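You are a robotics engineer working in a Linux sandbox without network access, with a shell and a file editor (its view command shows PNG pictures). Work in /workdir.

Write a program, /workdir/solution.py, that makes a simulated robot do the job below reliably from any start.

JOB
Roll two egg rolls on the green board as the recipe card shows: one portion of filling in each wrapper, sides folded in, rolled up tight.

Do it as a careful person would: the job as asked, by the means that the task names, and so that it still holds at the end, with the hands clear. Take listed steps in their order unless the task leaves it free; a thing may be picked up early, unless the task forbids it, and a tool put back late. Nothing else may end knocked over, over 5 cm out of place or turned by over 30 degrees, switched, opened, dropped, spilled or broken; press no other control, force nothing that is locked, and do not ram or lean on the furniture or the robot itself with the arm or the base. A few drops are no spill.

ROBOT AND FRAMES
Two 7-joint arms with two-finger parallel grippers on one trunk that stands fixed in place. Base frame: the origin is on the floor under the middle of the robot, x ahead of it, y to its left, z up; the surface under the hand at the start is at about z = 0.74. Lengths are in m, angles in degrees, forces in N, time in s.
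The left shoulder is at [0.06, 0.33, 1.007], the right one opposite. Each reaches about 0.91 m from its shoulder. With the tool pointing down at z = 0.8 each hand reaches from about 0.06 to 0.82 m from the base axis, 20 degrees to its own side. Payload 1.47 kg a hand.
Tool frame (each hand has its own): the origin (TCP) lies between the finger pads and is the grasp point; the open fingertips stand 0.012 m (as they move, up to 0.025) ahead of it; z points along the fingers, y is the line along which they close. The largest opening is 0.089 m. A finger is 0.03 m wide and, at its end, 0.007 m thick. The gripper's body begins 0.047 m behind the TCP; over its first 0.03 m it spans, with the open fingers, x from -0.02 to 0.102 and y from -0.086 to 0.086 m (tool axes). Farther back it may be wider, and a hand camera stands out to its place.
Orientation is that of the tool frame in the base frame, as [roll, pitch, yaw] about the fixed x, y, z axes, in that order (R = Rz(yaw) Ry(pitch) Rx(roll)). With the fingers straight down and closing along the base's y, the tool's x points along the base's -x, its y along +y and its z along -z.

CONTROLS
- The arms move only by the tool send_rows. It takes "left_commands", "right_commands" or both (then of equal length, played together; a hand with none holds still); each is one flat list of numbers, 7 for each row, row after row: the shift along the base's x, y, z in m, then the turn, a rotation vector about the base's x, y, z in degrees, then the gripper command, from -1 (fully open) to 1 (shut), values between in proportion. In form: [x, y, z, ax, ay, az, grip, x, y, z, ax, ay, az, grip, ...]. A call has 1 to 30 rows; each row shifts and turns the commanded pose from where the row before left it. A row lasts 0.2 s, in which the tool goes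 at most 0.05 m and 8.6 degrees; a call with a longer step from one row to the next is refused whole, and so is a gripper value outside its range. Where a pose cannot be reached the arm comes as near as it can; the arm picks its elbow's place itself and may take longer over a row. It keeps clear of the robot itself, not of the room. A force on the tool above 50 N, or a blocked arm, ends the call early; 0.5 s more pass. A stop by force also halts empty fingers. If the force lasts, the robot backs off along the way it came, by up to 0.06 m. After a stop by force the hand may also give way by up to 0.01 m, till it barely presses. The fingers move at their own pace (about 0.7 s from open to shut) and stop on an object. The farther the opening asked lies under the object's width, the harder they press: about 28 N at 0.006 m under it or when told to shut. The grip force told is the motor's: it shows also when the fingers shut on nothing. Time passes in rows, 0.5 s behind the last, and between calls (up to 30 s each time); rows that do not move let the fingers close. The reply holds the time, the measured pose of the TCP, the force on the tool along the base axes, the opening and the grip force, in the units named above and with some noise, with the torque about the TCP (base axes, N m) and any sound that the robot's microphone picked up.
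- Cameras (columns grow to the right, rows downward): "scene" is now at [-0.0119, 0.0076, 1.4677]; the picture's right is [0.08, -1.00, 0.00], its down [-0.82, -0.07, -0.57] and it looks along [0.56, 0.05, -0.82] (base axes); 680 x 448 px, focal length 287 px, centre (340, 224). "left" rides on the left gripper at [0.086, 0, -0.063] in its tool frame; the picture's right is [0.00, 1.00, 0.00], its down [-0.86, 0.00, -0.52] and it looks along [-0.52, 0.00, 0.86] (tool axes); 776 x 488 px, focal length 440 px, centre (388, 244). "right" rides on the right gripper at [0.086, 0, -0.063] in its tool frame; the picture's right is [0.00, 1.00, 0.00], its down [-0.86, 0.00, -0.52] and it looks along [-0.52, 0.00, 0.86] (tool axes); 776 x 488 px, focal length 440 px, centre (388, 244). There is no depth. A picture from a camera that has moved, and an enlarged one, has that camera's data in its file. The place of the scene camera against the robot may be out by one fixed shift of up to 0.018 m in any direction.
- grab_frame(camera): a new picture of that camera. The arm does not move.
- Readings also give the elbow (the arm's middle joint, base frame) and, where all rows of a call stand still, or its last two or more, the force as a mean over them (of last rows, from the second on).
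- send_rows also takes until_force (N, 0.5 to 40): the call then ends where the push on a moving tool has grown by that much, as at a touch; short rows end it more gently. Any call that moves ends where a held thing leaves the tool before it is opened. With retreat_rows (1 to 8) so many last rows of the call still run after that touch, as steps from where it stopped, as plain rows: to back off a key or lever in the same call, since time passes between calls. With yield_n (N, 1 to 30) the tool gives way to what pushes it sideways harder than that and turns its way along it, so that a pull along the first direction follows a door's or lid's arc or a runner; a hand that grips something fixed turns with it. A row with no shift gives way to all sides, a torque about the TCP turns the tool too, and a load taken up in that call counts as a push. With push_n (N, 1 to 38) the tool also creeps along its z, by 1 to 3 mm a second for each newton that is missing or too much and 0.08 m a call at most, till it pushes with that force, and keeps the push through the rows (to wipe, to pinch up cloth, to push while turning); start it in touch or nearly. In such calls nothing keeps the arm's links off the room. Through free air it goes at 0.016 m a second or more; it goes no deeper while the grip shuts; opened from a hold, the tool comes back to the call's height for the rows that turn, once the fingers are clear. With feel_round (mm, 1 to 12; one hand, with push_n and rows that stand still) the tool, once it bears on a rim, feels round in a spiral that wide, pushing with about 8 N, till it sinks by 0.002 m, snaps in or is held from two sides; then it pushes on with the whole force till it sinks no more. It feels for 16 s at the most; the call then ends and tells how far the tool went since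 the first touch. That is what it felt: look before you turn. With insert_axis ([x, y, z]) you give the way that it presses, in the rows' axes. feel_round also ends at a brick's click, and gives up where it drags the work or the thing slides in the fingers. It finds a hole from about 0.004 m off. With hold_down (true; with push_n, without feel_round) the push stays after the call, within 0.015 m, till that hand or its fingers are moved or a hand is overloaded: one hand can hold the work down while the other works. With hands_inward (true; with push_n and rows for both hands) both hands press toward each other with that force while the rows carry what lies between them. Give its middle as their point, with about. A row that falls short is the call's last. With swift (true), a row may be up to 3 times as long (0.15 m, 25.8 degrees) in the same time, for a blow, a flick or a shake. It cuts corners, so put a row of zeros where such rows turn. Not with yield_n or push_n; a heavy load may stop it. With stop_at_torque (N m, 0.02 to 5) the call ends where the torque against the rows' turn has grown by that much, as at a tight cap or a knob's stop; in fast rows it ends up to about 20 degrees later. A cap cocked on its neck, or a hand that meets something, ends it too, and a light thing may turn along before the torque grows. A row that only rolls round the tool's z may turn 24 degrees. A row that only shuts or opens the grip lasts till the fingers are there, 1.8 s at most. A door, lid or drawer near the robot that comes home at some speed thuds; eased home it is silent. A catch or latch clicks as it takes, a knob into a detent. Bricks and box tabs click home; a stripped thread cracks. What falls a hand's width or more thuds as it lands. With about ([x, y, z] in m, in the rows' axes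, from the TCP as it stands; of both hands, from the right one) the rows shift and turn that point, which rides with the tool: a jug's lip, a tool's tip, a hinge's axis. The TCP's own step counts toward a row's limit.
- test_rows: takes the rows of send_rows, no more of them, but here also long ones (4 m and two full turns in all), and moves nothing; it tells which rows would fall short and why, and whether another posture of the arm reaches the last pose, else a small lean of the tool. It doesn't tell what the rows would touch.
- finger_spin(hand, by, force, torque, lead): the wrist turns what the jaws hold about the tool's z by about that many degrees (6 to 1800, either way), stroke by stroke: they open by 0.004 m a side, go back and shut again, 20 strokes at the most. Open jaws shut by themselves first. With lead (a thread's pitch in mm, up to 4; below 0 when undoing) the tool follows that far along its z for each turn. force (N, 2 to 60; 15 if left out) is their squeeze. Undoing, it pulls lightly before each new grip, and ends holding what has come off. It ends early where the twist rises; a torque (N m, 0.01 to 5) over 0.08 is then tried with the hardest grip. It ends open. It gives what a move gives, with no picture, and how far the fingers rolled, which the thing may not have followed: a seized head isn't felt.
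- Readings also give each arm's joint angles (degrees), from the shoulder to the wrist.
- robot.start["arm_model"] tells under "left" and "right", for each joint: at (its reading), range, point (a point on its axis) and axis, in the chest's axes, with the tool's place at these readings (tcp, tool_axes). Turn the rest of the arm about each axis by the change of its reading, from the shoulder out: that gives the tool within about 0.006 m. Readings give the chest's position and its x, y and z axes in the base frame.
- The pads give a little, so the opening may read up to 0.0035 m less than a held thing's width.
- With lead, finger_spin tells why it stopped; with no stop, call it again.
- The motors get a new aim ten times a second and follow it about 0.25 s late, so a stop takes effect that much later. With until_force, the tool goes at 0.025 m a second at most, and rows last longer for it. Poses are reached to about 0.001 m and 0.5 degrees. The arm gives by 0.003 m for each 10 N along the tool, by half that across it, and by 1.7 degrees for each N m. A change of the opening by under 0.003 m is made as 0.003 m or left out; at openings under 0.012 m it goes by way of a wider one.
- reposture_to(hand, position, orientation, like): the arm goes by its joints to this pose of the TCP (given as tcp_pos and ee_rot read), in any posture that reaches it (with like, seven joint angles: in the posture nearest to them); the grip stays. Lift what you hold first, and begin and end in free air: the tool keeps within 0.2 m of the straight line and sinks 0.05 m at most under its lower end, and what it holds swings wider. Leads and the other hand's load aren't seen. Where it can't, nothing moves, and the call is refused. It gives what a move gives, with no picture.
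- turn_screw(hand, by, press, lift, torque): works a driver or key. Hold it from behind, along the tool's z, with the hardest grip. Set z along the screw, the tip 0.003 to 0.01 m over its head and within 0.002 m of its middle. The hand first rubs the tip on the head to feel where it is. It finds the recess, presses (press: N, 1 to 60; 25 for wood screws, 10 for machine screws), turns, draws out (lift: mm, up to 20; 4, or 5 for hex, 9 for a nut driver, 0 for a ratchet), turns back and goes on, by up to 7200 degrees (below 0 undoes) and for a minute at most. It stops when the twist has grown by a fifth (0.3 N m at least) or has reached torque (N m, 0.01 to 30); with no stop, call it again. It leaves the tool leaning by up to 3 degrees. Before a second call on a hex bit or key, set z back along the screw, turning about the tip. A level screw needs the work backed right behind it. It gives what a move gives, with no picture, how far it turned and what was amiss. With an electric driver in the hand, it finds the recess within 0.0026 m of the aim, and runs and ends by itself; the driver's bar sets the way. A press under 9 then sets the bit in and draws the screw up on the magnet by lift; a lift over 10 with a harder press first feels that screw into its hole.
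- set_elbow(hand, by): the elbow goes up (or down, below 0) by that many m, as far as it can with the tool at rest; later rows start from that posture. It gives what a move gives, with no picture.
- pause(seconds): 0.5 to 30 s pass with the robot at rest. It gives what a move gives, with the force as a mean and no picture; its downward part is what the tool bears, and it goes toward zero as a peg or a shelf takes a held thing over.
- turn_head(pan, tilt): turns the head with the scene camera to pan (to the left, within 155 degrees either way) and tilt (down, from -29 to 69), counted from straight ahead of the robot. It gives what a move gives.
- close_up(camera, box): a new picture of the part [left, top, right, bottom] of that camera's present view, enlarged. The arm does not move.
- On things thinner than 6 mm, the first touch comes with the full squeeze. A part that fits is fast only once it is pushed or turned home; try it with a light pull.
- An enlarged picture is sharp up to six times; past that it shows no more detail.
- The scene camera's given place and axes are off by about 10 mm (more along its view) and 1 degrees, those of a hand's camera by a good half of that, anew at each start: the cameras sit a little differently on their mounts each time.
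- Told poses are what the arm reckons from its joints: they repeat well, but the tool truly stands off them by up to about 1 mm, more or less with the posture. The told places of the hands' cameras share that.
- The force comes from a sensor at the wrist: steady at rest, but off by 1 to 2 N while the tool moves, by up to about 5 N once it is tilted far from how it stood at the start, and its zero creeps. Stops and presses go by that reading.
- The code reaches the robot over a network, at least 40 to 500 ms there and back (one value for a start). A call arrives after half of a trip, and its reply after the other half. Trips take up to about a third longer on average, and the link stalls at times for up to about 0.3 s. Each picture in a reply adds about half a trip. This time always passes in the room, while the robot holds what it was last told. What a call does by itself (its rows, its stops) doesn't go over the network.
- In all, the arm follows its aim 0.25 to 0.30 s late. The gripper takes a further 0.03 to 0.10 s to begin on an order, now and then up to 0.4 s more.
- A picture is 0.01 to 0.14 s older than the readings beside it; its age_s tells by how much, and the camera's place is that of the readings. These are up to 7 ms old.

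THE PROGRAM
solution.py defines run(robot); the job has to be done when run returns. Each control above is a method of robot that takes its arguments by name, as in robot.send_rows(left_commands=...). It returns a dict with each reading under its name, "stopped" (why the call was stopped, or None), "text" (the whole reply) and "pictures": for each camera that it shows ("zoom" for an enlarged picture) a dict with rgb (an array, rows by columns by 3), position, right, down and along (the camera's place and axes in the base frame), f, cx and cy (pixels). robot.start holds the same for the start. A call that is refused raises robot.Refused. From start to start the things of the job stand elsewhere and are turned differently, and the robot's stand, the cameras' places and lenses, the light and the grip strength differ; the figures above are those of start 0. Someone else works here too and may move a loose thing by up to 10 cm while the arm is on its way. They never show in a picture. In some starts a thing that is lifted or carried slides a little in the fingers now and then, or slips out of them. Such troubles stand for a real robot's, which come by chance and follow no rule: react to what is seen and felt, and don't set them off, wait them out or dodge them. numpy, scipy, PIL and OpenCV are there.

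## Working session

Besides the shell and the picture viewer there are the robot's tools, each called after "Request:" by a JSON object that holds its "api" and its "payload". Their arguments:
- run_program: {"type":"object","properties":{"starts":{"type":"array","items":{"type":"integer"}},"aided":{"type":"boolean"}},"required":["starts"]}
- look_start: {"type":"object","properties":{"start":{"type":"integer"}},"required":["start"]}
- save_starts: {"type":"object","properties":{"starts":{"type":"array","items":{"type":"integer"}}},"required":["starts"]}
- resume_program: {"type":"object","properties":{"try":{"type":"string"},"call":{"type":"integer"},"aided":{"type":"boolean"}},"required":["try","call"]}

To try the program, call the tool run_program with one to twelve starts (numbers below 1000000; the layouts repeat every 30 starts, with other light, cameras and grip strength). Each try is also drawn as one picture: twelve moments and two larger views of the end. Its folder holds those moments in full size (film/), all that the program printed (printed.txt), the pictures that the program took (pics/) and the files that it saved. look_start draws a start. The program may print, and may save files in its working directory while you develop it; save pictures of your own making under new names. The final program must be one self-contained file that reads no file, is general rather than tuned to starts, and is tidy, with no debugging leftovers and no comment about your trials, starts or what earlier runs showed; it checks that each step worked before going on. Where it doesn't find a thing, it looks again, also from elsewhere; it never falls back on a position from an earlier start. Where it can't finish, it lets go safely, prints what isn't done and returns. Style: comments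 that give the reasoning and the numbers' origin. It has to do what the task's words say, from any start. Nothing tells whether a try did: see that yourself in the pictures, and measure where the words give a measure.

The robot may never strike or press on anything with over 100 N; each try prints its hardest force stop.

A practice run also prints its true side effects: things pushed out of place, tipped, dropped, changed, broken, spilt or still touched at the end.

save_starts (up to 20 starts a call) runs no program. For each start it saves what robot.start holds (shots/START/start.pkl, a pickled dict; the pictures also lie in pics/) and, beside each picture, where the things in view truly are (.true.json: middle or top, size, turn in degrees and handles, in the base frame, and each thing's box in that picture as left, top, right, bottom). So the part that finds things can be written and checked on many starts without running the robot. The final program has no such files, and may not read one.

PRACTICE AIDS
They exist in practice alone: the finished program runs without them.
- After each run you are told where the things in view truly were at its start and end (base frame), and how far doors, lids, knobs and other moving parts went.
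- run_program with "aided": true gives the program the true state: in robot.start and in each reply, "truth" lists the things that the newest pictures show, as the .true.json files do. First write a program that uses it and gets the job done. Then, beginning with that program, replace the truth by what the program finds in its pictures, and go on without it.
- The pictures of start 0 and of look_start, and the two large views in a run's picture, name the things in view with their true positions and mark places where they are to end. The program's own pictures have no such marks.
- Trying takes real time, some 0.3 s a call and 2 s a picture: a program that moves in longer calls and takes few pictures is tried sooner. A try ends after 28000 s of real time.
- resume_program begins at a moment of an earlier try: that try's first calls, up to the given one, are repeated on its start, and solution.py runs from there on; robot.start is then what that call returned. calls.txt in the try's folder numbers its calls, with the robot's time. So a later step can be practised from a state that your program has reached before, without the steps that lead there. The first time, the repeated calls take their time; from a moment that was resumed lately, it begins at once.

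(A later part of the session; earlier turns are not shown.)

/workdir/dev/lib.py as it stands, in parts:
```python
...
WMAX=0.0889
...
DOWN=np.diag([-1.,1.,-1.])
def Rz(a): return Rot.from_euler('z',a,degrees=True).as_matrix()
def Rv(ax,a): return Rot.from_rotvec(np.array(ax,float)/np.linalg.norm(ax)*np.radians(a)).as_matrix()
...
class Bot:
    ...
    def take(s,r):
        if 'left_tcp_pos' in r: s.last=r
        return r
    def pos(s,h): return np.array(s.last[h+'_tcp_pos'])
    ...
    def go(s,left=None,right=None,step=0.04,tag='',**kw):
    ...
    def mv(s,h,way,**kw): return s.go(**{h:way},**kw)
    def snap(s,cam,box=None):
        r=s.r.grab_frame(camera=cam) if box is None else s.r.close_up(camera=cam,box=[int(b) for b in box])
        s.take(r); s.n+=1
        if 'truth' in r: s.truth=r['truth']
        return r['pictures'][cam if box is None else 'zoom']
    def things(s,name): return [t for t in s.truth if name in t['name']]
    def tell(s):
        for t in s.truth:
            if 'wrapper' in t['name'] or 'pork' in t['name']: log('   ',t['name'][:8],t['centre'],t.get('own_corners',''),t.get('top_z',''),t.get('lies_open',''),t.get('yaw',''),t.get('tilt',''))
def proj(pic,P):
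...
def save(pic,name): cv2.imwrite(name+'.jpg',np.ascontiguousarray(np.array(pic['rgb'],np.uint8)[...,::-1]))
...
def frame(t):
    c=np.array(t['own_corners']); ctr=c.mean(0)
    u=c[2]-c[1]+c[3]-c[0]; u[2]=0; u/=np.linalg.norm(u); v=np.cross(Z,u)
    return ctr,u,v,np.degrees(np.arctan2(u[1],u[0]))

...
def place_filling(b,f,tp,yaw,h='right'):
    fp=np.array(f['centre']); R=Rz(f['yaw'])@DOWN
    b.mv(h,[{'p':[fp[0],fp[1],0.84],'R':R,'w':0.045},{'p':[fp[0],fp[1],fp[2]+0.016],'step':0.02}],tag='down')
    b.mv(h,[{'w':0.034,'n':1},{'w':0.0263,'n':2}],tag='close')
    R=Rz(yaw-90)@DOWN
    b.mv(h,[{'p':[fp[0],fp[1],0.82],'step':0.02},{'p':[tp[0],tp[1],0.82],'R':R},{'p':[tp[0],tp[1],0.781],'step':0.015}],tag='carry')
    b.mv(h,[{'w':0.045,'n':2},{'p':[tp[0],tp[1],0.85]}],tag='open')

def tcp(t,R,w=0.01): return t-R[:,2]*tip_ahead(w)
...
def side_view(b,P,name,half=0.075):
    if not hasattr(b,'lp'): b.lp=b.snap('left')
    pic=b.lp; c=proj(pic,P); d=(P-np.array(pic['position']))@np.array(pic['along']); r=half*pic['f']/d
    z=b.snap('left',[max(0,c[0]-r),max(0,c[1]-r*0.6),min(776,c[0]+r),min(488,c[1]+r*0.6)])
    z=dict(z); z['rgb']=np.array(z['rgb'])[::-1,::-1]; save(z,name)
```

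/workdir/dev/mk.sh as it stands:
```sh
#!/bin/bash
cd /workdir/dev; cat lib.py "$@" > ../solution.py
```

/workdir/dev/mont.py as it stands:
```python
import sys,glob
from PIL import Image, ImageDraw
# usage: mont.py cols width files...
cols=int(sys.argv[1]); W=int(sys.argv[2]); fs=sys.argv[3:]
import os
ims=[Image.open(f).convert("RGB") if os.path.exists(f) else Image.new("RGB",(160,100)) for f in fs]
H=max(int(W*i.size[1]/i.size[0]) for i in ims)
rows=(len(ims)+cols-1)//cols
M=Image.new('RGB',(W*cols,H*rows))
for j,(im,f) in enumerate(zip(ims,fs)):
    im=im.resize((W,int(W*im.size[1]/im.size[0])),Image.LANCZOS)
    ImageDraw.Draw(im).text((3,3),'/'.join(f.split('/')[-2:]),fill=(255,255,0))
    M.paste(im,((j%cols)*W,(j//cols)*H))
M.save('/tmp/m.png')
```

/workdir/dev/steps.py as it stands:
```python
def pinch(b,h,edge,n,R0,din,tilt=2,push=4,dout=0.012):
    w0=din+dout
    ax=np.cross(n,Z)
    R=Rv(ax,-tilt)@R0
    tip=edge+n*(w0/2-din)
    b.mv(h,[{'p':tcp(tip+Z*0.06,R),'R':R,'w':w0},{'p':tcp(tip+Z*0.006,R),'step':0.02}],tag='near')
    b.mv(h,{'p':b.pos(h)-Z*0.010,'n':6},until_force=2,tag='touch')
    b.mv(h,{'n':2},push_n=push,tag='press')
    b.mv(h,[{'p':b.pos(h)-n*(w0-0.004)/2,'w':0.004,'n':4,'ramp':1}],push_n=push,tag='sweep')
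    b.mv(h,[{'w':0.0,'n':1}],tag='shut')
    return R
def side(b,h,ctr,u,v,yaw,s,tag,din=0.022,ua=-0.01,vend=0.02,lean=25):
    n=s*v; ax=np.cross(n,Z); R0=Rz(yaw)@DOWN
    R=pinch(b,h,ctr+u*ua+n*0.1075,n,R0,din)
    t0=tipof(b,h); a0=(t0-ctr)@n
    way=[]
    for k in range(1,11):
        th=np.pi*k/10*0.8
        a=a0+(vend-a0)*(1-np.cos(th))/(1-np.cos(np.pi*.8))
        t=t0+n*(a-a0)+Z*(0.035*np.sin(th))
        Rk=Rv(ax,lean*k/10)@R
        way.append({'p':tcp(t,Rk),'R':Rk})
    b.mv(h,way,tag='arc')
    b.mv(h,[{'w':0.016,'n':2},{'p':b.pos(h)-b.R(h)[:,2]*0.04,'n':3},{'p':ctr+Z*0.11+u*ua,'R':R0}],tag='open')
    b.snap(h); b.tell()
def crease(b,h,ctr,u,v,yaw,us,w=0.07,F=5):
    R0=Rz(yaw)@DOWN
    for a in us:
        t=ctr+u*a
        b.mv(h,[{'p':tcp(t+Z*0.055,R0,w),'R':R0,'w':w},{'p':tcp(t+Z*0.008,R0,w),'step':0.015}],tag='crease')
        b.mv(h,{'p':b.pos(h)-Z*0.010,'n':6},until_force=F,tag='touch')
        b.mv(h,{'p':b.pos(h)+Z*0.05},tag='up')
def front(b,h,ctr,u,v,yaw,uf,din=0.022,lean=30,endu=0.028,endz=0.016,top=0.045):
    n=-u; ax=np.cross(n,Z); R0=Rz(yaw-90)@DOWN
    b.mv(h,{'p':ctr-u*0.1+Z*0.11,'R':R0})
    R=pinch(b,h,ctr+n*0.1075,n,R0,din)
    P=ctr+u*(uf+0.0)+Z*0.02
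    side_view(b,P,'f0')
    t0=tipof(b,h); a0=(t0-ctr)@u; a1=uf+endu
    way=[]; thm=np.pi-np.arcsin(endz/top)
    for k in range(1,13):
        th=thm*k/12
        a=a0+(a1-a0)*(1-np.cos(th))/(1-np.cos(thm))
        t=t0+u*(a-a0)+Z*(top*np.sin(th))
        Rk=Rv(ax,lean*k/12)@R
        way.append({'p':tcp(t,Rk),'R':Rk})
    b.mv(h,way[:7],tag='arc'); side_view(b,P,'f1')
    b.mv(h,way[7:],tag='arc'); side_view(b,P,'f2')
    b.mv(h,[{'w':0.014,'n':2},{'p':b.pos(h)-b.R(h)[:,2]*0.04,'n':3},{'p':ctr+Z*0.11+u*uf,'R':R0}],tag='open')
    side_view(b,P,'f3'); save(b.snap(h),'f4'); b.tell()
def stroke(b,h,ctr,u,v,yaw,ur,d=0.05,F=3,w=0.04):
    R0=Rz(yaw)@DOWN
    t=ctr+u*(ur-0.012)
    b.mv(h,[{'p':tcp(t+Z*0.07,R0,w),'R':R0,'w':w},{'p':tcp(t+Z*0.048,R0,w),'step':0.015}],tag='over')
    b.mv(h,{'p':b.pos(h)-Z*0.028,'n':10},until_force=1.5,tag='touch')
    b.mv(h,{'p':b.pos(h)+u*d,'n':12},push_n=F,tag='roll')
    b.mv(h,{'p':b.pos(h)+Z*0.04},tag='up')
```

```bash
cd /workdir/dev; python3 - <<'EOF'
import json
T={}
for i in range(15):
    t=json.load(open(f'/workdir/shots/{i}/pics/000_scene.true.json'))['things']
    W=sorted([x for x in t if 'wrapper' in x['name']],key=lambda x:x['centre'][1])
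    T[i]=[w['own_corners'] for w in W]
s=open('lib.py').read()
s+='''
WR=%r
def which2(b):
    b.snap('scene')
    c=np.array(b.things('green')[0]['centre'][:2])
    return min(WR,key=lambda k:np.linalg.norm(np.array(WR[k]).reshape(-1,3).mean(0)[:2]-c))
def observer(b,ctr,u,v,yaw,du=0.0):
    R=Rv(u,-45)@Rz(yaw-90)@DOWN
    p=ctr+v*0.22+u*du
    b.mv('left',[{'p':p+Z*0.22,'w':WMAX}],tag='obs')
    b.take(b.r.reposture_to(hand='left',position=[float(x) for x in p+Z*0.2],orientation=[float(x) for x in Rot.from_matrix(R).as_euler('xyz',degrees=True)])); b.n+=1
    b.mv('left',[{'p':p+Z*0.055,'R':R}],tag='obs')
'''%T
open('lib.py','w').write(s)
s=open('steps.py').read()
s=s.replace("""    b.mv(h,[{'p':b.pos(h)-n*(w0-0.004)/2,'w':0.004,'n':4,'ramp':1}],push_n=push,tag='sweep')
    b.mv(h,[{'w':0.0,'n':1}],tag='shut')
""","""    if view: save(b.snap(h),view+'a')
    if view:
        b.mv(h,[{'p':b.pos(h)-n*(0.02)/2,'w':w0-0.02,'n':3,'ramp':1}],push_n=push,tag='sweep'); w0-=0.02
        save(b.snap(h),view+'b')
    b.mv(h,[{'p':b.pos(h)-n*(w0-0.008)/2,'w':0.008,'n':2 if view else 4,'ramp':1},{'w':0.0}],push_n=push,tag='sweep')
    if view: save(b.snap(h),view+'c')
""").replace("dout=0.012):","dout=0.012,view=None):")
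s=s.replace("top=0.045):","top=0.045,tilt=5):").replace("pinch(b,h,ctr+n*0.1075,n,R0,din)","pinch(b,h,ctr+n*0.1075,n,R0,din,tilt=tilt,dout=0.008,view='p')")
open('steps.py','w').write(s)
EOF
cat > e6.py <<'EOF'
def run(robot):
    b=Bot(robot); k=which2(b)
    uf=-0.025
    ctr,u,v,yaw=frame({'own_corners':WR[k][0]}); h='right'
    f=max(b.things('pork'),key=lambda t:t['centre'][2]); ctr=ctr+v*((np.array(f['centre'])-ctr)@v); b.tell()
    observer(b,ctr,u,v,yaw)
    side_view(b,ctr+u*uf+Z*0.02,'c1')
    front(b,h,ctr,u,v,yaw,uf,lean=40,din=0.028,tilt=4.5,endu=0.03)
EOF
./mk.sh steps.py e6.py; sed -n 30,36p ../runs/008_start7/calls.txt
```

```text
30 72.9 s send_rows
31 75.0 s send_rows
32 76.3 s send_rows
33 77.8 s send_rows
34 78.2 s grab_frame
35 78.7 s grab_frame
36 79.2 s close_up
```

Request:
{"api": "resume_program", "payload": {"try": "008_start7", "call": 33, "aided": true}}

```text
start 7: the program ran to its end; ended at 116 s after 23 calls; force stops 0; side effects: none; picture: runs/009_start7/film.png
truly, at the start (base frame, m): square wrapper middle [0.482, 0.239, 0.753], its own corners [[0.375, 0.348, 0.753], [0.373, 0.133, 0.753], [0.588, 0.13, 0.753], [0.59, 0.345, 0.753]], 100% lying open; square wrapper middle [0.479, -0.011, 0.753], its own corners [[0.373, 0.098, 0.753], [0.371, -0.117, 0.753], [0.586, -0.12, 0.753], [0.588, 0.095, 0.753]], 100% lying open; pork filling portion middle [0.499, -0.268, 0.756], turned -78.0 degrees; pork filling portion middle [0.568, -0.253, 0.756], turned -78.0 degrees; square filling dish middle [0.534, -0.261, 0.746], turned -78.0 degrees; green rolling board middle [0.481, 0.114, 0.746], turned -91.0 degrees; mini egg roll middle [0.51, -0.51, 0.757], turned 0.0 degrees; mini egg roll middle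 [0.39, -0.51, 0.757], turned 0.0 degrees; mini egg roll middle [0.51, -0.562, 0.757], turned 0.0 degrees; recipe card middle [0.783, 0.137, 0.873], turned -86.0 degrees; mini egg roll middle [0.39, -0.562, 0.757], turned 0.0 degrees; small baking sheet middle [0.45, -0.588, 0.745], turned -90.0 degrees; mini egg roll middle [0.51, -0.614, 0.757], turned 0.0 degrees; mini egg roll middle [0.39, -0.614, 0.757], turned 0.0 degrees
truly, at the end (base frame, m): square wrapper middle [0.482, 0.239, 0.753], its own corners [[0.375, 0.348, 0.753], [0.373, 0.133, 0.753], [0.588, 0.13, 0.753], [0.59, 0.345, 0.753]], 100% lying open; square wrapper middle [0.486, -0.011, 0.76], its own corners [[0.397, -0.007, 0.767], [0.413, 0.003, 0.771], [0.585, -0.015, 0.755], [0.58, -0.021, 0.758]], 51% lying open; pork filling portion middle [0.458, -0.011, 0.766], turned -84.0 degrees; pork filling portion middle [0.568, -0.253, 0.756], turned -78.0 degrees; green rolling board middle [0.481, 0.114, 0.746], turned -91.0 degrees; square filling dish middle [0.534, -0.261, 0.746], turned -78.0 degrees; recipe card middle [0.783, 0.137, 0.873], turned -86.0 degrees
```

```bash
cd /workdir; d=$(ls -d runs/* | tail -1); cut -c1-150 $d/log.txt; python3 dev/mont.py 3 500 $d/{c1,pa,pb,pc,f0,f1,f2,f3,f4}.jpg
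```

```text
    square w [0.482, 0.239, 0.753] [[0.375, 0.348, 0.753], [0.373, 0.133, 0.753], [0.588, 0.13, 0.753], [0.59, 0.345, 0.753]] 0.753 1.0  
    square w [0.48, -0.012, 0.759] [[0.387, -0.006, 0.756], [0.383, -0.011, 0.772], [0.581, -0.015, 0.755], [0.577, -0.021, 0.757]] 0.789 0.53  
    pork fil [0.452, -0.011, 0.766]    -90.0 11
    pork fil [0.568, -0.253, 0.756]    -78.0 1
2 [obs] t=79.4 real=1 l p=[0.4824, 0.2081, 0.9734] rot=[-170.5, 26.4, 127.5] F=[0.5, -0.2, -0.2] w=0.0887 g=0.0  
4 [obs] t=86.7 real=1 l p=[0.4821, 0.2086, 0.8088] rot=[179.9, 45.4, 89.3] F=[0.8, 0.1, -0.3] w=0.0887 g=0.1  
7 [] t=91.0 real=2 r p=[0.3794, -0.0114, 0.8627] rot=[179.5, 0.1, 88.9] F=[0.1, 0.0, 0.0] w=0.07 g=0.0  
8 [near] t=92.7 real=2 r p=[0.3807, -0.0094, 0.7844] rot=[176.0, -0.1, 89.4] F=[0.0, 0.3, 0.1] w=0.036 g=0.0  
9 [touch] t=94.7 real=7 r p=[0.3812, -0.01, 0.7785] rot=[175.9, -0.1, 89.4] F=[-0.3, 0.1, 1.0] w=0.036 g=0.3 stopped in row 5 (right hand): the force 
10 [press] t=96.0 real=6 r p=[0.3809, -0.0099, 0.7782] rot=[175.9, 0.0, 89.4] F=[-0.5, -1.2, 4.7] w=0.0364 g=0.9  
12 [sweep] t=98.5 real=11 r p=[0.3896, -0.0084, 0.7797] rot=[175.6, -0.1, 89.6] F=[-1.3, 0.1, 4.5] w=0.0157 g=0.0  
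14 [sweep] t=105.5 real=34 r p=[0.3939, -0.0094, 0.7797] rot=[175.7, -0.2, 89.3] F=[-0.5, 0.2, 3.4] w=0.0032 g=6.5  
17 [arc] t=108.9 real=13 r p=[0.4521, -0.0102, 0.8222] rot=[-161.2, 0.0, 89.2] F=[0.1, 0.2, -0.1] w=0.0032 g=6.4  
19 [arc] t=111.4 real=11 r p=[0.5005, -0.0103, 0.7941] rot=[-144.4, -0.1, 89.1] F=[1.0, -0.1, 4.2] w=0.0036 g=6.9  
21 [open] t=115.0 real=15 r p=[0.5166, -0.0116, 0.8155] rot=[-144.5, 0.0, 89.0] F=[0.1, -0.1, -0.1] w=0.0144 g=0.1  
    square w [0.482, 0.239, 0.753] [[0.375, 0.348, 0.753], [0.373, 0.133, 0.753], [0.588, 0.13, 0.753], [0.59, 0.345, 0.753]] 0.753 1.0  
    square w [0.486, -0.011, 0.76] [[0.397, -0.007, 0.767], [0.413, 0.003, 0.771], [0.585, -0.015, 0.755], [0.58, -0.021, 0.758]] 0.79 0.51  
    pork fil [0.458, -0.011, 0.766]    -84.0 11
    pork fil [0.568, -0.253, 0.756]    -78.0 1
```

View /tmp/m.png

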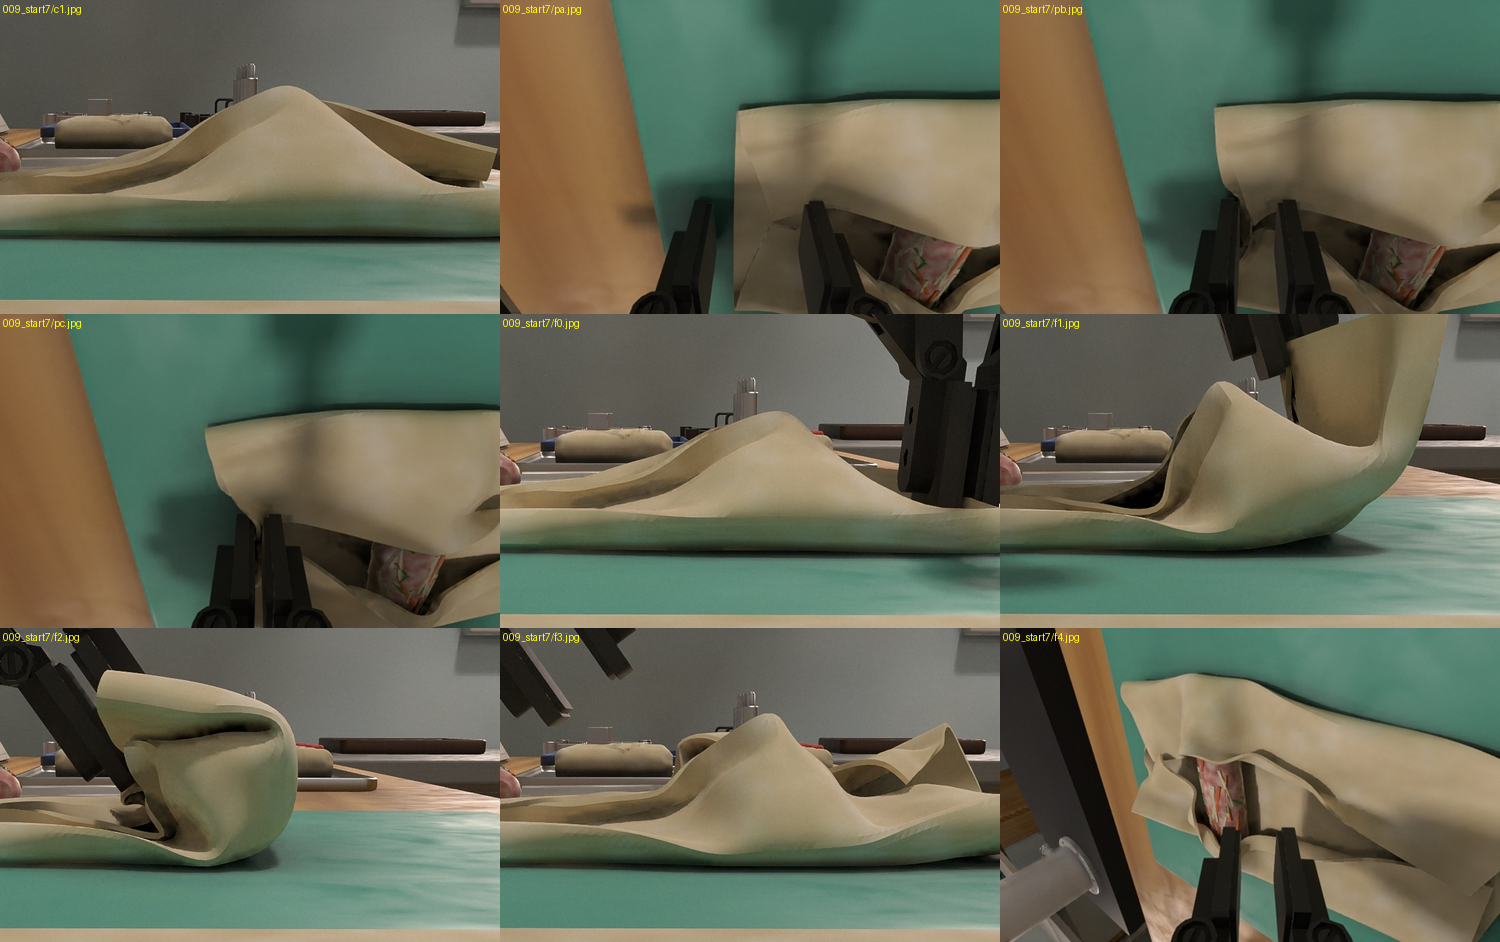

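```bash
cd /workdir/dev; python3 - <<'EOF'
s=open('steps.py').read()
s=s.replace("""    b.mv(h,[{'w':0.014,'n':2},{'p':b.pos(h)-b.R(h)[:,2]*0.04""","""    if not release: return
    b.mv(h,[{'w':0.014,'n':2},{'p':b.pos(h)-b.R(h)[:,2]*0.04""").replace("top=0.045,tilt=5):","top=0.045,tilt=5,release=True):").replace(",view='p')",")")
s=s.replace("""    side_view(b,P,'f0')\n""","").replace("b.mv(h,way[:7],tag='arc'); side_view(b,P,'f1')\n    b.mv(h,way[7:],tag='arc')","b.mv(h,way,tag='arc')")
open('steps.py','w').write(s)
EOF
cat > e7.py <<'EOF'
def run(robot):
    b=Bot(robot); k=which2(b)
    uf=-0.025
    ctr,u,v,yaw=frame({'own_corners':WR[k][0]}); h='right'
    f=max(b.things('pork'),key=lambda t:t['centre'][2]); ctr=ctr+v*((np.array(f['centre'])-ctr)@v); b.tell()
    observer(b,ctr,u,v,yaw)
    front(b,h,ctr,u,v,yaw,uf,lean=10,din=0.028,tilt=4.5,endu=0.055,endz=0.010,release=False)
    P=ctr+u*(uf+0.02)+Z*0.02
    b.mv(h,{'p':b.pos(h)-Z*0.010,'n':6},until_force=8,tag='touch')
    b.mv(h,{'n':4},push_n=12,tag='press')
    side_view(b,P,'g0')
    robot.pause(seconds=20)
    side_view(b,P,'g1'); b.tell()
    b.mv(h,{'w':0.014,'n':2},tag='open')
    side_view(b,P,'g2')
    b.mv(h,{'p':b.pos(h)+Z*0.008,'n':4},tag='up')
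    side_view(b,P,'g3')
    b.mv(h,{'p':b.pos(h)+Z*0.05,'n':10},tag='up')
    side_view(b,P,'g4'); b.tell()
EOF
./mk.sh steps.py e7.py
```

```text
(no output)
```

Request:
{"api": "resume_program", "payload": {"try": "008_start7", "call": 33, "aided": true}}

```text
start 7: the program ran to its end; ended at 136 s after 23 calls; force stops 0; side effects: none; picture: runs/010_start7/film.png
truly, at the start (base frame, m): square wrapper middle [0.482, 0.239, 0.753], its own corners [[0.375, 0.348, 0.753], [0.373, 0.133, 0.753], [0.588, 0.13, 0.753], [0.59, 0.345, 0.753]], 100% lying open; square wrapper middle [0.479, -0.011, 0.753], its own corners [[0.373, 0.098, 0.753], [0.371, -0.117, 0.753], [0.586, -0.12, 0.753], [0.588, 0.095, 0.753]], 100% lying open; pork filling portion middle [0.499, -0.268, 0.756], turned -78.0 degrees; pork filling portion middle [0.568, -0.253, 0.756], turned -78.0 degrees; square filling dish middle [0.534, -0.261, 0.746], turned -78.0 degrees; green rolling board middle [0.481, 0.114, 0.746], turned -91.0 degrees; mini egg roll middle [0.51, -0.51, 0.757], turned 0.0 degrees; mini egg roll middle [0.39, -0.51, 0.757], turned 0.0 degrees; mini egg roll middle [0.51, -0.562, 0.757], turned 0.0 degrees; recipe card middle [0.783, 0.137, 0.873], turned -86.0 degrees; mini egg roll middle [0.39, -0.562, 0.757], turned 0.0 degrees; small baking sheet middle [0.45, -0.588, 0.745], turned -90.0 degrees; mini egg roll middle [0.51, -0.614, 0.757], turned 0.0 degrees; mini egg roll middle [0.39, -0.614, 0.757], turned 0.0 degrees
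truly, at the end (base frame, m): square wrapper middle [0.482, 0.239, 0.753], its own corners [[0.375, 0.348, 0.753], [0.373, 0.133, 0.753], [0.588, 0.13, 0.753], [0.59, 0.345, 0.753]], 100% lying open; square wrapper middle [0.507, -0.011, 0.765], its own corners [[0.512, 0.001, 0.777], [0.509, -0.028, 0.786], [0.579, -0.016, 0.755], [0.574, -0.021, 0.762]], 35% lying open; pork filling portion middle [0.568, -0.253, 0.756], turned -78.0 degrees; green rolling board middle [0.481, 0.114, 0.746], turned -91.0 degrees; square filling dish middle [0.534, -0.261, 0.746], turned -78.0 degrees; recipe card middle [0.783, 0.137, 0.873], turned -86.0 degrees
```

```bash
cd /workdir; d=$(ls -d runs/* | tail -1); tail -n +9 $d/log.txt | grep -v -E "0.482, 0.239|0.568, -0.253" | cut -c1-150 ; python3 dev/mont.py 3 500 $d/{f2,g0,g1,g2,g3,g4}.jpg
```

```text
7 [touch] t=93.4 real=8 r p=[0.3799, -0.0095, 0.7784] rot=[175.7, -0.2, 89.5] F=[-0.2, -0.1, 0.9] w=0.036 g=0.3 stopped in row 5 (right hand): the for
8 [press] t=94.7 real=6 r p=[0.38, -0.0094, 0.7783] rot=[175.7, -0.1, 89.5] F=[-0.5, -2.1, 6.8] w=0.036 g=0.3  
9 [sweep] t=96.8 real=13 r p=[0.3929, -0.0082, 0.7797] rot=[175.8, -0.2, 89.6] F=[-1.6, -0.1, 4.1] w=0.0036 g=23.8  
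10 [arc] t=100.1 real=21 r p=[0.5125, -0.0108, 0.7886] rot=[-174.6, 0.2, 89.4] F=[-0.1, 0.2, 1.8] w=0.0036 g=24.3  
13 [touch] t=103.4 real=21 r p=[0.5135, -0.0104, 0.785] rot=[-174.6, 0.2, 89.3] F=[-0.3, 0.6, 3.0] w=0.0032 g=24.5 stopped in row 6 (right hand): the 
14 [press] t=105.1 real=14 r p=[0.5137, -0.01, 0.7836] rot=[-174.7, 0.0, 89.3] F=[-0.8, -1.9, 12.0] w=0.0032 g=24.2  
    square w [0.515, -0.011, 0.762] [[0.512, -0.005, 0.766], [0.513, -0.013, 0.766], [0.58, -0.016, 0.76], [0.574, -0.018, 0.77]] 0.792 0.32  
    pork fil [0.481, -0.01, 0.768]    -88.0 108
17 [open] t=129.8 real=25 r p=[0.5135, -0.0102, 0.7857] rot=[-174.7, 0.0, 89.3] F=[0.4, 0.5, 0.6] w=0.0144 g=0.1  
19 [up] t=132.1 real=9 r p=[0.5122, -0.0108, 0.7849] rot=[-174.7, 0.0, 89.3] F=[0.6, 0.5, 0.7] w=0.0144 g=0.1  
21 [up] t=135.5 real=11 r p=[0.5122, -0.0111, 0.8347] rot=[-174.7, -0.1, 89.3] F=[0.5, -0.1, -0.2] w=0.0144 g=0.0  
    square w [0.507, -0.011, 0.765] [[0.512, 0.001, 0.777], [0.509, -0.028, 0.786], [0.579, -0.016, 0.755], [0.574, -0.021, 0.762]] 0.806 0.35  
    pork fil [0.469, -0.01, 0.767]    -88.0 68
```

View /tmp/m.png

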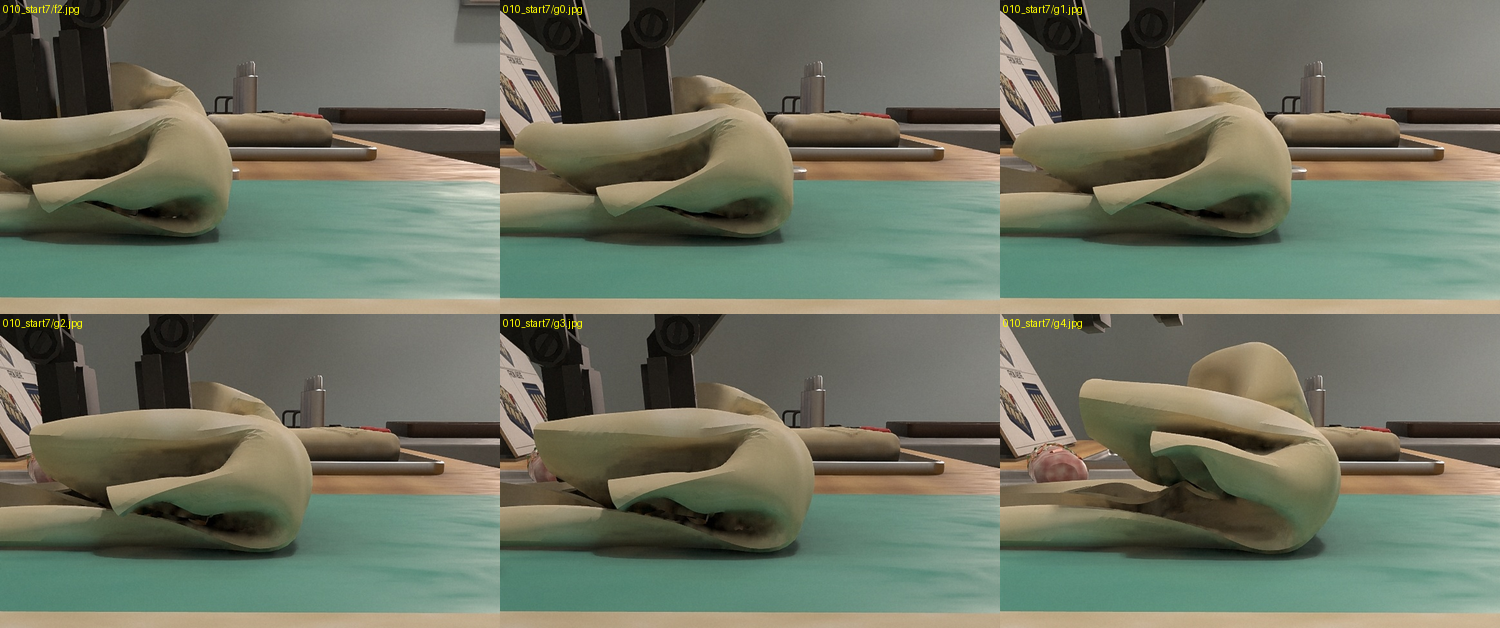

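```bash
cd /workdir; python3 -c "
from PIL import Image
im=Image.open('runs/010_start7/film.png'); print(im.size); im.crop((0,600,1280,1000)).save('/tmp/m.png')"; ls runs/010_start7/film; tail -3 runs/010_start7/calls.txt
```

```text
(1280, 1000)
00_76s.png
01_78s.png
02_78s.png
03_85s.png
04_92s.png
05_97s.png
06_97s.png
07_103s.png
08_126s.png
09_136s.png
10_136s.png
11_136s.png
54 132.4 s close_up
55 135.5 s send_rows
56 135.9 s close_up
```

View /tmp/m.png

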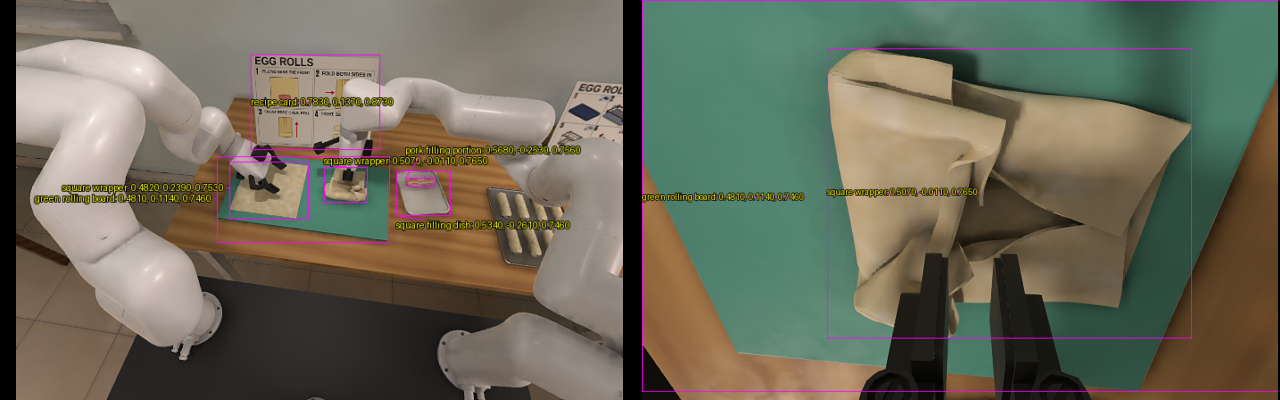

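Request:
{"api": "save_starts", "payload": {"starts": [37,67,97,127,157,187,217,247]}}

```text
shots/37: start.pkl, pics/000_scene.true.json, pics/000_right.true.json, pics/000_left.true.json
shots/67: start.pkl, pics/000_scene.true.json, pics/000_right.true.json, pics/000_left.true.json
shots/97: start.pkl, pics/000_scene.true.json, pics/000_right.true.json, pics/000_left.true.json
shots/127: start.pkl, pics/000_scene.true.json, pics/000_right.true.json, pics/000_left.true.json
shots/157: start.pkl, pics/000_scene.true.json, pics/000_right.true.json, pics/000_left.true.json
shots/187: start.pkl, pics/000_scene.true.json, pics/000_right.true.json, pics/000_left.true.json
shots/217: start.pkl, pics/000_scene.true.json, pics/000_right.true.json, pics/000_left.true.json
shots/247: start.pkl, pics/000_scene.true.json, pics/000_right.true.json, pics/000_left.true.json
```

```bash
cd /workdir/dev; python3 - <<'EOF'
import pickle
T={}
for j,i in enumerate([7,37,67,97,127,157,187,217,247]):
    s=pickle.load(open(f'/workdir/shots/{i}/start.pkl','rb'))
    T[j]=[s['pictures']['scene']['f']]+list(s['pictures']['scene']['position'])
    print(i,s['left_tcp_pos'],T[j])
s=open('lib.py').read()
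s+='''
VAR=%r
def variant(robot):
    p=robot.start['pictures']['scene']; q=np.array([p['f']]+list(p['position']))
    return min(VAR,key=lambda k:np.abs((q-VAR[k])*[1,1000,1000,1000]).sum())
def filling(b,near):
    fs=[f for f in b.things('pork') if np.linalg.norm(np.array(f['centre'])-near)<0.15]
    return fs[0] if fs else None
'''%{k:[float(x) for x in v] for k,v in T.items()}
s=s.replace("if 'wrapper' in t['name'] or 'pork' in t['name']: log","if ('wrapper' in t['name'] and t['lies_open']<1) or ('pork' in t['name'] and t['centre'][2]>0.76): log")
open('lib.py','w').write(s)
s=open('steps.py').read()
s=s[:s.index('def stroke')]
s+='''
def stroke(b,h,ctr,u,v,yaw,ur,d=0.088,F=3,w=0.035,back=0.023,mid=None):
    R0=Rz(yaw)@DOWN
    t=ctr+u*(ur-back)
    b.mv(h,[{'p':tcp(t+Z*0.075,R0,w),'R':R0,'w':w},{'p':tcp(t+Z*0.042,R0,w),'step':0.015}],tag='over')
    b.mv(h,{'p':b.pos(h)-Z*0.028,'n':7},until_force=1.5,tag='touch')
    if mid:
        b.mv(h,{'p':b.pos(h)+u*d/2,'n':12},push_n=F,tag='roll'); side_view(b,ctr+u*(ur+0.02)+Z*0.02,mid+'a'); b.tell()
        b.mv(h,{'p':b.pos(h)+u*d/2,'n':12},push_n=F,tag='roll'); side_view(b,ctr+u*(ur+0.03)+Z*0.02,mid+'b'); b.tell()
    else: b.mv(h,{'p':b.pos(h)+u*d,'n':24},push_n=F,tag='roll')
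    b.mv(h,{'p':b.pos(h)+Z*0.04,'n':4},tag='up')
def tuck(b,h,ctr,u,v,yaw,ur,w0=0.075,w1=0.040,lean=30):
    R0=Rz(yaw-90)@DOWN
    t=ctr+u*(ur-0.024+w0/2)
    b.mv(h,[{'p':tcp(t+Z*0.07,R0,w0),'R':R0,'w':w0},{'p':tcp(t+Z*0.006,R0,w0),'step':0.01}],tag='tuck')
    t=ctr+u*(ur-0.022+w1/2)+Z*0.006
    way=[]
    for k in range(1,7):
        w=w0+(w1-w0)*k/6
        way.append({'p':tcp(ctr+u*(ur-0.024+0.002*k/6+w/2)+Z*0.006,R0,w),'w':w})
    b.mv(h,way,tag='tuck')
    side_view(b,ctr+u*ur+Z*0.02,'k0'); b.tell()
    way=[]
    for k in range(1,7):
        th=np.radians(lean*k/6); R=Rv(v,lean*k/6)@R0
        c=t+u*(0.017*th+0.011*np.sin(th)*0)+Z*((w1/2+0.007)*np.sin(th))
        way.append({'p':tcp(c,R,w1),'R':R})
    b.mv(h,way,tag='turn')
    side_view(b,ctr+u*ur+Z*0.02,'k1'); b.tell()
    b.mv(h,[{'w':w1+0.006,'p':b.pos(h)+Z*0.002},{'p':b.pos(h)-b.R(h)[:,2]*0.04,'n':4},{'p':ctr+Z*0.11+u*ur,'R':R0}],tag='open')
'''
open('steps.py','w').write(s)
EOF
cat > e8.py <<'EOF'
def run(robot):
    b=Bot(robot); k=variant(robot)
    df,endu,endz,hold,dotuck={0:(.069,.047,.020,0,1),1:(.069,.047,.020,10,0),2:(.057,.062,.020,0,1),3:(.057,.062,.020,0,0),4:(.069,.070,.008,0,1),5:(.0825,.055,.008,0,1)}[k]
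    uf=df-0.1075
    W=sorted(b.things('wrapper'),key=lambda t:t['centre'][1])
    F=sorted(b.things('pork'),key=lambda t:t['centre'][0])
    ctr,u,v,yaw=frame(W[0]); h='right'
    b.go(left={'p':[0.35,0.45,1.0]})
    place_filling(b,F[0],ctr+u*uf,yaw)
    side(b,h,ctr,u,v,yaw,-1,'r',ua=uf+0.035)
    ctr=ctr+v*((np.array(sorted(b.things('wrapper'),key=lambda t:t['centre'][1])[0]['own_corners'])[[0,3]].mean(0)-ctr)@v-0.1075)
    side(b,h,ctr,u,v,yaw,1,'s',ua=uf+0.035)
    f=filling(b,ctr); ctr=ctr+v*((np.array(f['centre'])-ctr)@v)
    observer(b,ctr,u,v,yaw)
    crease(b,h,ctr,u,v,yaw,[0.085,uf+0.06,-0.097],w=0.085,F=8)
    b.mv(h,{'p':ctr+Z*0.16-u*0.03}); save(b.snap(h),'c0'); b.tell()
    front(b,h,ctr,u,v,yaw,uf,lean=10,din=0.026,tilt=4.5,endu=endu,endz=endz,top=0.040,release=False); b.tell()
    if hold: robot.pause(seconds=hold); b.n+=1
    b.mv(h,[{'w':0.012,'n':2},{'p':b.pos(h)+Z*0.05+u*0.01,'n':8}],tag='open')
    ur=uf+0.02
    side_view(b,ctr+u*(ur+0.01)+Z*0.02,'f3'); b.tell()
    def where(ur):
        f=filling(b,ctr)
        return (np.array(f['centre'])-ctr)@u if f else ur
    ur=where(ur)
    if dotuck:
        tuck(b,h,ctr,u,v,yaw,ur)
        side_view(b,ctr+u*(ur+0.01)+Z*0.02,'k2'); b.tell(); ur=where(ur+0.008)
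    for i in range(2):
        stroke(b,h,ctr,u,v,yaw,ur,mid='g%d'%i); ur+=0.04
        side_view(b,ctr+u*(ur-0.01)+Z*0.02,'g%dc'%i); b.tell(); ur=where(ur)
    b.mv(h,{'p':ctr+Z*0.14+u*ur}); save(b.snap(h),'t')
EOF
./mk.sh steps.py e8.py
```

```text
7 [0.4286, 0.1758, 1.0337] [298.5, np.float64(-0.0133), np.float64(0.0115), np.float64(1.4668)]
37 [0.4394, 0.1464, 1.0117] [295.0, np.float64(-0.0133), np.float64(0.014), np.float64(1.4672)]
67 [0.4194, 0.1964, 1.0663] [269.7, np.float64(-0.0124), np.float64(0.0113), np.float64(1.4677)]
97 [0.4416, 0.1379, 1.0148] [282.4, np.float64(-0.0116), np.float64(0.0022), np.float64(1.4679)]
127 [0.3685, 0.133, 1.0768] [301.3, np.float64(-0.0112), np.float64(0.0026), np.float64(1.4682)]
157 [0.4383, 0.1479, 1.0117] [353.4, np.float64(-0.0128), np.float64(0.0074), np.float64(1.4669)]
187 [0.4197, 0.1949, 1.0166] [265.4, np.float64(-0.0143), np.float64(-0.0056), np.float64(1.4654)]
217 [0.4901, 0.2129, 0.9783] [256.7, np.float64(-0.0122), np.float64(0.0093), np.float64(1.4677)]
247 [0.4293, 0.1727, 1.049] [327.4, np.float64(-0.012), np.float64(0.0071), np.float64(1.4676)]
```

Request:
{"api": "run_program", "payload": {"starts": [7,37,67,97,127,157], "aided": true}}

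```text
start 7: the program ran to its end; ended at 134 s after 69 calls; force stops 0; side effects: none; picture: runs/012_start7/film.png
truly, at the start (base frame, m): square wrapper middle [0.482, 0.239, 0.753], its own corners [[0.375, 0.348, 0.753], [0.373, 0.133, 0.753], [0.588, 0.13, 0.753], [0.59, 0.345, 0.753]], 100% lying open; square wrapper middle [0.479, -0.011, 0.753], its own corners [[0.373, 0.098, 0.753], [0.371, -0.117, 0.753], [0.586, -0.12, 0.753], [0.588, 0.095, 0.753]], 100% lying open; pork filling portion middle [0.499, -0.268, 0.756], turned -78.0 degrees; pork filling portion middle [0.568, -0.253, 0.756], turned -78.0 degrees; square filling dish middle [0.534, -0.261, 0.746], turned -78.0 degrees; green rolling board middle [0.481, 0.114, 0.746], turned -91.0 degrees; mini egg roll middle [0.51, -0.51, 0.757], turned 0.0 degrees; mini egg roll middle [0.39, -0.51, 0.757], turned 0.0 degrees; mini egg roll middle [0.51, -0.562, 0.757], turned 0.0 degrees; recipe card middle [0.783, 0.137, 0.873], turned -86.0 degrees; mini egg roll middle [0.39, -0.562, 0.757], turned 0.0 degrees; small baking sheet middle [0.45, -0.588, 0.745], turned -90.0 degrees; mini egg roll middle [0.51, -0.614, 0.757], turned 0.0 degrees; mini egg roll middle [0.39, -0.614, 0.757], turned 0.0 degrees
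truly, at the end (base frame, m): square wrapper middle [0.482, 0.239, 0.753], its own corners [[0.375, 0.348, 0.753], [0.373, 0.133, 0.753], [0.588, 0.13, 0.753], [0.59, 0.345, 0.753]], 100% lying open; square wrapper middle [0.605, -0.016, 0.756], its own corners [[0.524, -0.008, 0.76], [0.541, -0.002, 0.764], [0.7, -0.016, 0.743], [0.698, -0.019, 0.745]], 45% lying open; pork filling portion middle [0.574, -0.014, 0.765], turned -94.0 degrees; pork filling portion middle [0.568, -0.253, 0.756], turned -78.0 degrees; green rolling board middle [0.481, 0.114, 0.746], turned -91.0 degrees; recipe card middle [0.783, 0.137, 0.873], turned -86.0 degrees; square filling dish middle [0.534, -0.261, 0.746], turned -78.0 degrees

start 37: the program ran to its end; ended at 130 s after 62 calls; force stops 0; side effects: none; picture: runs/012_start37/film.png
truly, at the start (base frame, m): square wrapper middle [0.482, 0.239, 0.753], its own corners [[0.375, 0.348, 0.753], [0.373, 0.133, 0.753], [0.588, 0.13, 0.753], [0.59, 0.345, 0.753]], 100% lying open; square wrapper middle [0.479, -0.011, 0.753], its own corners [[0.373, 0.098, 0.753], [0.371, -0.117, 0.753], [0.586, -0.12, 0.753], [0.588, 0.095, 0.753]], 100% lying open; pork filling portion middle [0.499, -0.268, 0.756], turned -78.0 degrees; pork filling portion middle [0.568, -0.253, 0.756], turned -78.0 degrees; green rolling board middle [0.481, 0.114, 0.746], turned -91.0 degrees; square filling dish middle [0.534, -0.261, 0.746], turned -78.0 degrees; recipe card middle [0.783, 0.137, 0.873], turned -86.0 degrees
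truly, at the end (base frame, m): square wrapper middle [0.482, 0.239, 0.753], its own corners [[0.375, 0.348, 0.753], [0.373, 0.133, 0.753], [0.588, 0.13, 0.753], [0.59, 0.345, 0.753]], 100% lying open; square wrapper middle [0.633, -0.014, 0.758], its own corners [[0.569, -0.01, 0.77], [0.565, -0.014, 0.765], [0.7, -0.012, 0.743], [0.699, -0.014, 0.744]], 34% lying open; pork filling portion middle [0.617, -0.013, 0.765], turned -93.0 degrees; pork filling portion middle [0.568, -0.253, 0.756], turned -78.0 degrees; green rolling board middle [0.481, 0.114, 0.746], turned -91.0 degrees; recipe card middle [0.783, 0.137, 0.873], turned -86.0 degrees; square filling dish middle [0.534, -0.261, 0.746], turned -78.0 degrees

start 67: the program ran to its end; ended at 135 s after 69 calls; force stops 0; side effects: none; picture: runs/012_start67/film.png
truly, at the start (base frame, m): square wrapper middle [0.482, 0.239, 0.753], its own corners [[0.375, 0.348, 0.753], [0.373, 0.133, 0.753], [0.588, 0.13, 0.753], [0.59, 0.345, 0.753]], 100% lying open; square wrapper middle [0.479, -0.011, 0.753], its own corners [[0.373, 0.098, 0.753], [0.371, -0.117, 0.753], [0.586, -0.12, 0.753], [0.588, 0.095, 0.753]], 100% lying open; pork filling portion middle [0.499, -0.268, 0.756], turned -78.0 degrees; pork filling portion middle [0.568, -0.253, 0.756], turned -78.0 degrees; square filling dish middle [0.534, -0.261, 0.746], turned -78.0 degrees; green rolling board middle [0.481, 0.114, 0.746], turned -91.0 degrees; mini egg roll middle [0.39, -0.51, 0.757], turned 0.0 degrees; recipe card middle [0.783, 0.137, 0.873], turned -86.0 degrees; mini egg roll middle [0.51, -0.51, 0.757], turned 0.0 degrees
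truly, at the end (base frame, m): square wrapper middle [0.482, 0.239, 0.753], its own corners [[0.375, 0.348, 0.753], [0.373, 0.133, 0.753], [0.588, 0.13, 0.753], [0.59, 0.345, 0.753]], 100% lying open; square wrapper middle [0.606, -0.018, 0.757], its own corners [[0.521, -0.015, 0.766], [0.52, -0.032, 0.776], [0.696, -0.012, 0.743], [0.7, -0.016, 0.744]], 45% lying open; pork filling portion middle [0.57, -0.021, 0.765], turned -78.0 degrees; pork filling portion middle [0.568, -0.253, 0.756], turned -78.0 degrees; green rolling board middle [0.481, 0.114, 0.746], turned -91.0 degrees; recipe card middle [0.783, 0.137, 0.873], turned -86.0 degrees; square filling dish middle [0.534, -0.261, 0.746], turned -78.0 degrees

start 97: the program ran to its end; ended at 113 s after 63 calls; force stops 0; side effects: none; picture: runs/012_start97/film.png
truly, at the start (base frame, m): square wrapper middle [0.482, 0.239, 0.753], its own corners [[0.375, 0.348, 0.753], [0.373, 0.133, 0.753], [0.588, 0.13, 0.753], [0.59, 0.345, 0.753]], 100% lying open; square wrapper middle [0.479, -0.011, 0.753], its own corners [[0.373, 0.098, 0.753], [0.371, -0.117, 0.753], [0.586, -0.12, 0.753], [0.588, 0.095, 0.753]], 100% lying open; pork filling portion middle [0.499, -0.268, 0.756], turned -78.0 degrees; pork filling portion middle [0.568, -0.253, 0.756], turned -78.0 degrees; green rolling board middle [0.481, 0.114, 0.746], turned -91.0 degrees; square filling dish middle [0.534, -0.261, 0.746], turned -78.0 degrees; mini egg roll middle [0.39, -0.51, 0.757], turned 0.0 degrees; mini egg roll middle [0.51, -0.51, 0.757], turned 0.0 degrees; recipe card middle [0.783, 0.137, 0.873], turned -86.0 degrees; mini egg roll middle [0.39, -0.562, 0.757], turned 0.0 degrees;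 mini egg roll middle [0.51, -0.562, 0.757], turned 0.0 degrees; small baking sheet middle [0.45, -0.588, 0.745], turned -90.0 degrees; mini egg roll middle [0.39, -0.614, 0.757], turned 0.0 degrees; mini egg roll middle [0.51, -0.614, 0.757], turned 0.0 degrees
truly, at the end (base frame, m): square wrapper middle [0.482, 0.239, 0.753], its own corners [[0.375, 0.348, 0.753], [0.373, 0.133, 0.753], [0.588, 0.13, 0.753], [0.59, 0.345, 0.753]], 100% lying open; square wrapper middle [0.628, -0.021, 0.758], its own corners [[0.589, -0.01, 0.779], [0.54, -0.011, 0.773], [0.699, -0.026, 0.743], [0.701, -0.028, 0.744]], 38% lying open; pork filling portion middle [0.608, -0.016, 0.765], turned -86.0 degrees; pork filling portion middle [0.568, -0.253, 0.756], turned -78.0 degrees; green rolling board middle [0.481, 0.114, 0.746], turned -91.0 degrees; recipe card middle [0.783, 0.137, 0.873], turned -86.0 degrees; square filling dish middle [0.534, -0.261, 0.746], turned -78.0 degrees

start 127: the program ran to its end; ended at 118 s after 69 calls; force stops 0; side effects: none; picture: runs/012_start127/film.png
truly, at the start (base frame, m): square wrapper middle [0.482, 0.239, 0.753], its own corners [[0.375, 0.348, 0.753], [0.373, 0.133, 0.753], [0.588, 0.13, 0.753], [0.59, 0.345, 0.753]], 100% lying open; square wrapper middle [0.479, -0.011, 0.753], its own corners [[0.373, 0.098, 0.753], [0.371, -0.117, 0.753], [0.586, -0.12, 0.753], [0.588, 0.095, 0.753]], 100% lying open; pork filling portion middle [0.499, -0.268, 0.756], turned -78.0 degrees; pork filling portion middle [0.568, -0.253, 0.756], turned -78.0 degrees; square filling dish middle [0.534, -0.261, 0.746], turned -78.0 degrees; green rolling board middle [0.481, 0.114, 0.746], turned -91.0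 degrees; mini egg roll middle [0.51, -0.51, 0.757], turned 0.0 degrees; mini egg roll middle [0.39, -0.51, 0.757], turned 0.0 degrees; mini egg roll middle [0.51, -0.562, 0.757], turned 0.0 degrees; mini egg roll middle [0.39, -0.562, 0.757], turned 0.0 degrees
truly, at the end (base frame, m): square wrapper middle [0.482, 0.239, 0.753], its own corners [[0.375, 0.348, 0.753], [0.373, 0.133, 0.753], [0.588, 0.13, 0.753], [0.59, 0.345, 0.753]], 100% lying open; square wrapper middle [0.609, -0.019, 0.757], its own corners [[0.543, -0.001, 0.757], [0.551, -0.001, 0.759], [0.7, -0.022, 0.743], [0.699, -0.025, 0.744]], 44% lying open; pork filling portion middle [0.577, -0.016, 0.765], turned -97.0 degrees; pork filling portion middle [0.568, -0.253, 0.756], turned -78.0 degrees; green rolling board middle [0.481, 0.114, 0.746], turned -91.0 degrees; recipe card middle [0.783, 0.137, 0.873], turned -86.0 degrees; square filling dish middle [0.534, -0.261, 0.746], turned -78.0 degrees

start 157: the program ran to its end; ended at 128 s after 68 calls; force stops 0; side effects: none; picture: runs/012_start157/film.png
truly, at the start (base frame, m): square wrapper middle [0.482, 0.239, 0.753], its own corners [[0.375, 0.348, 0.753], [0.373, 0.133, 0.753], [0.588, 0.13, 0.753], [0.59, 0.345, 0.753]], 100% lying open; square wrapper middle [0.479, -0.011, 0.753], its own corners [[0.373, 0.098, 0.753], [0.371, -0.117, 0.753], [0.586, -0.12, 0.753], [0.588, 0.095, 0.753]], 100% lying open; pork filling portion middle [0.499, -0.268, 0.756], turned -78.0 degrees; pork filling portion middle [0.568, -0.253, 0.756], turned -78.0 degrees; green rolling board middle [0.481, 0.114, 0.746], turned -91.0 degrees; square filling dish middle [0.534, -0.261, 0.746], turned -78.0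 degrees; recipe card middle [0.783, 0.137, 0.873], turned -86.0 degrees; mini egg roll middle [0.39, -0.51, 0.757], turned 0.0 degrees; mini egg roll middle [0.51, -0.51, 0.757], turned 0.0 degrees
truly, at the end (base frame, m): square wrapper middle [0.482, 0.239, 0.753], its own corners [[0.375, 0.348, 0.753], [0.373, 0.133, 0.753], [0.588, 0.13, 0.753], [0.59, 0.345, 0.753]], 100% lying open; square wrapper middle [0.628, -0.016, 0.756], its own corners [[0.553, -0.012, 0.763], [0.561, -0.012, 0.767], [0.701, -0.018, 0.743], [0.69, -0.026, 0.746]], 38% lying open; pork filling portion middle [0.63, -0.017, 0.763], turned -87.0 degrees; pork filling portion middle [0.568, -0.253, 0.756], turned -78.0 degrees; green rolling board middle [0.481, 0.114, 0.746], turned -91.0 degrees; recipe card middle [0.783, 0.137, 0.873], turned -86.0 degrees; square filling dish middle [0.534, -0.261, 0.746], turned -78.0 degrees
```

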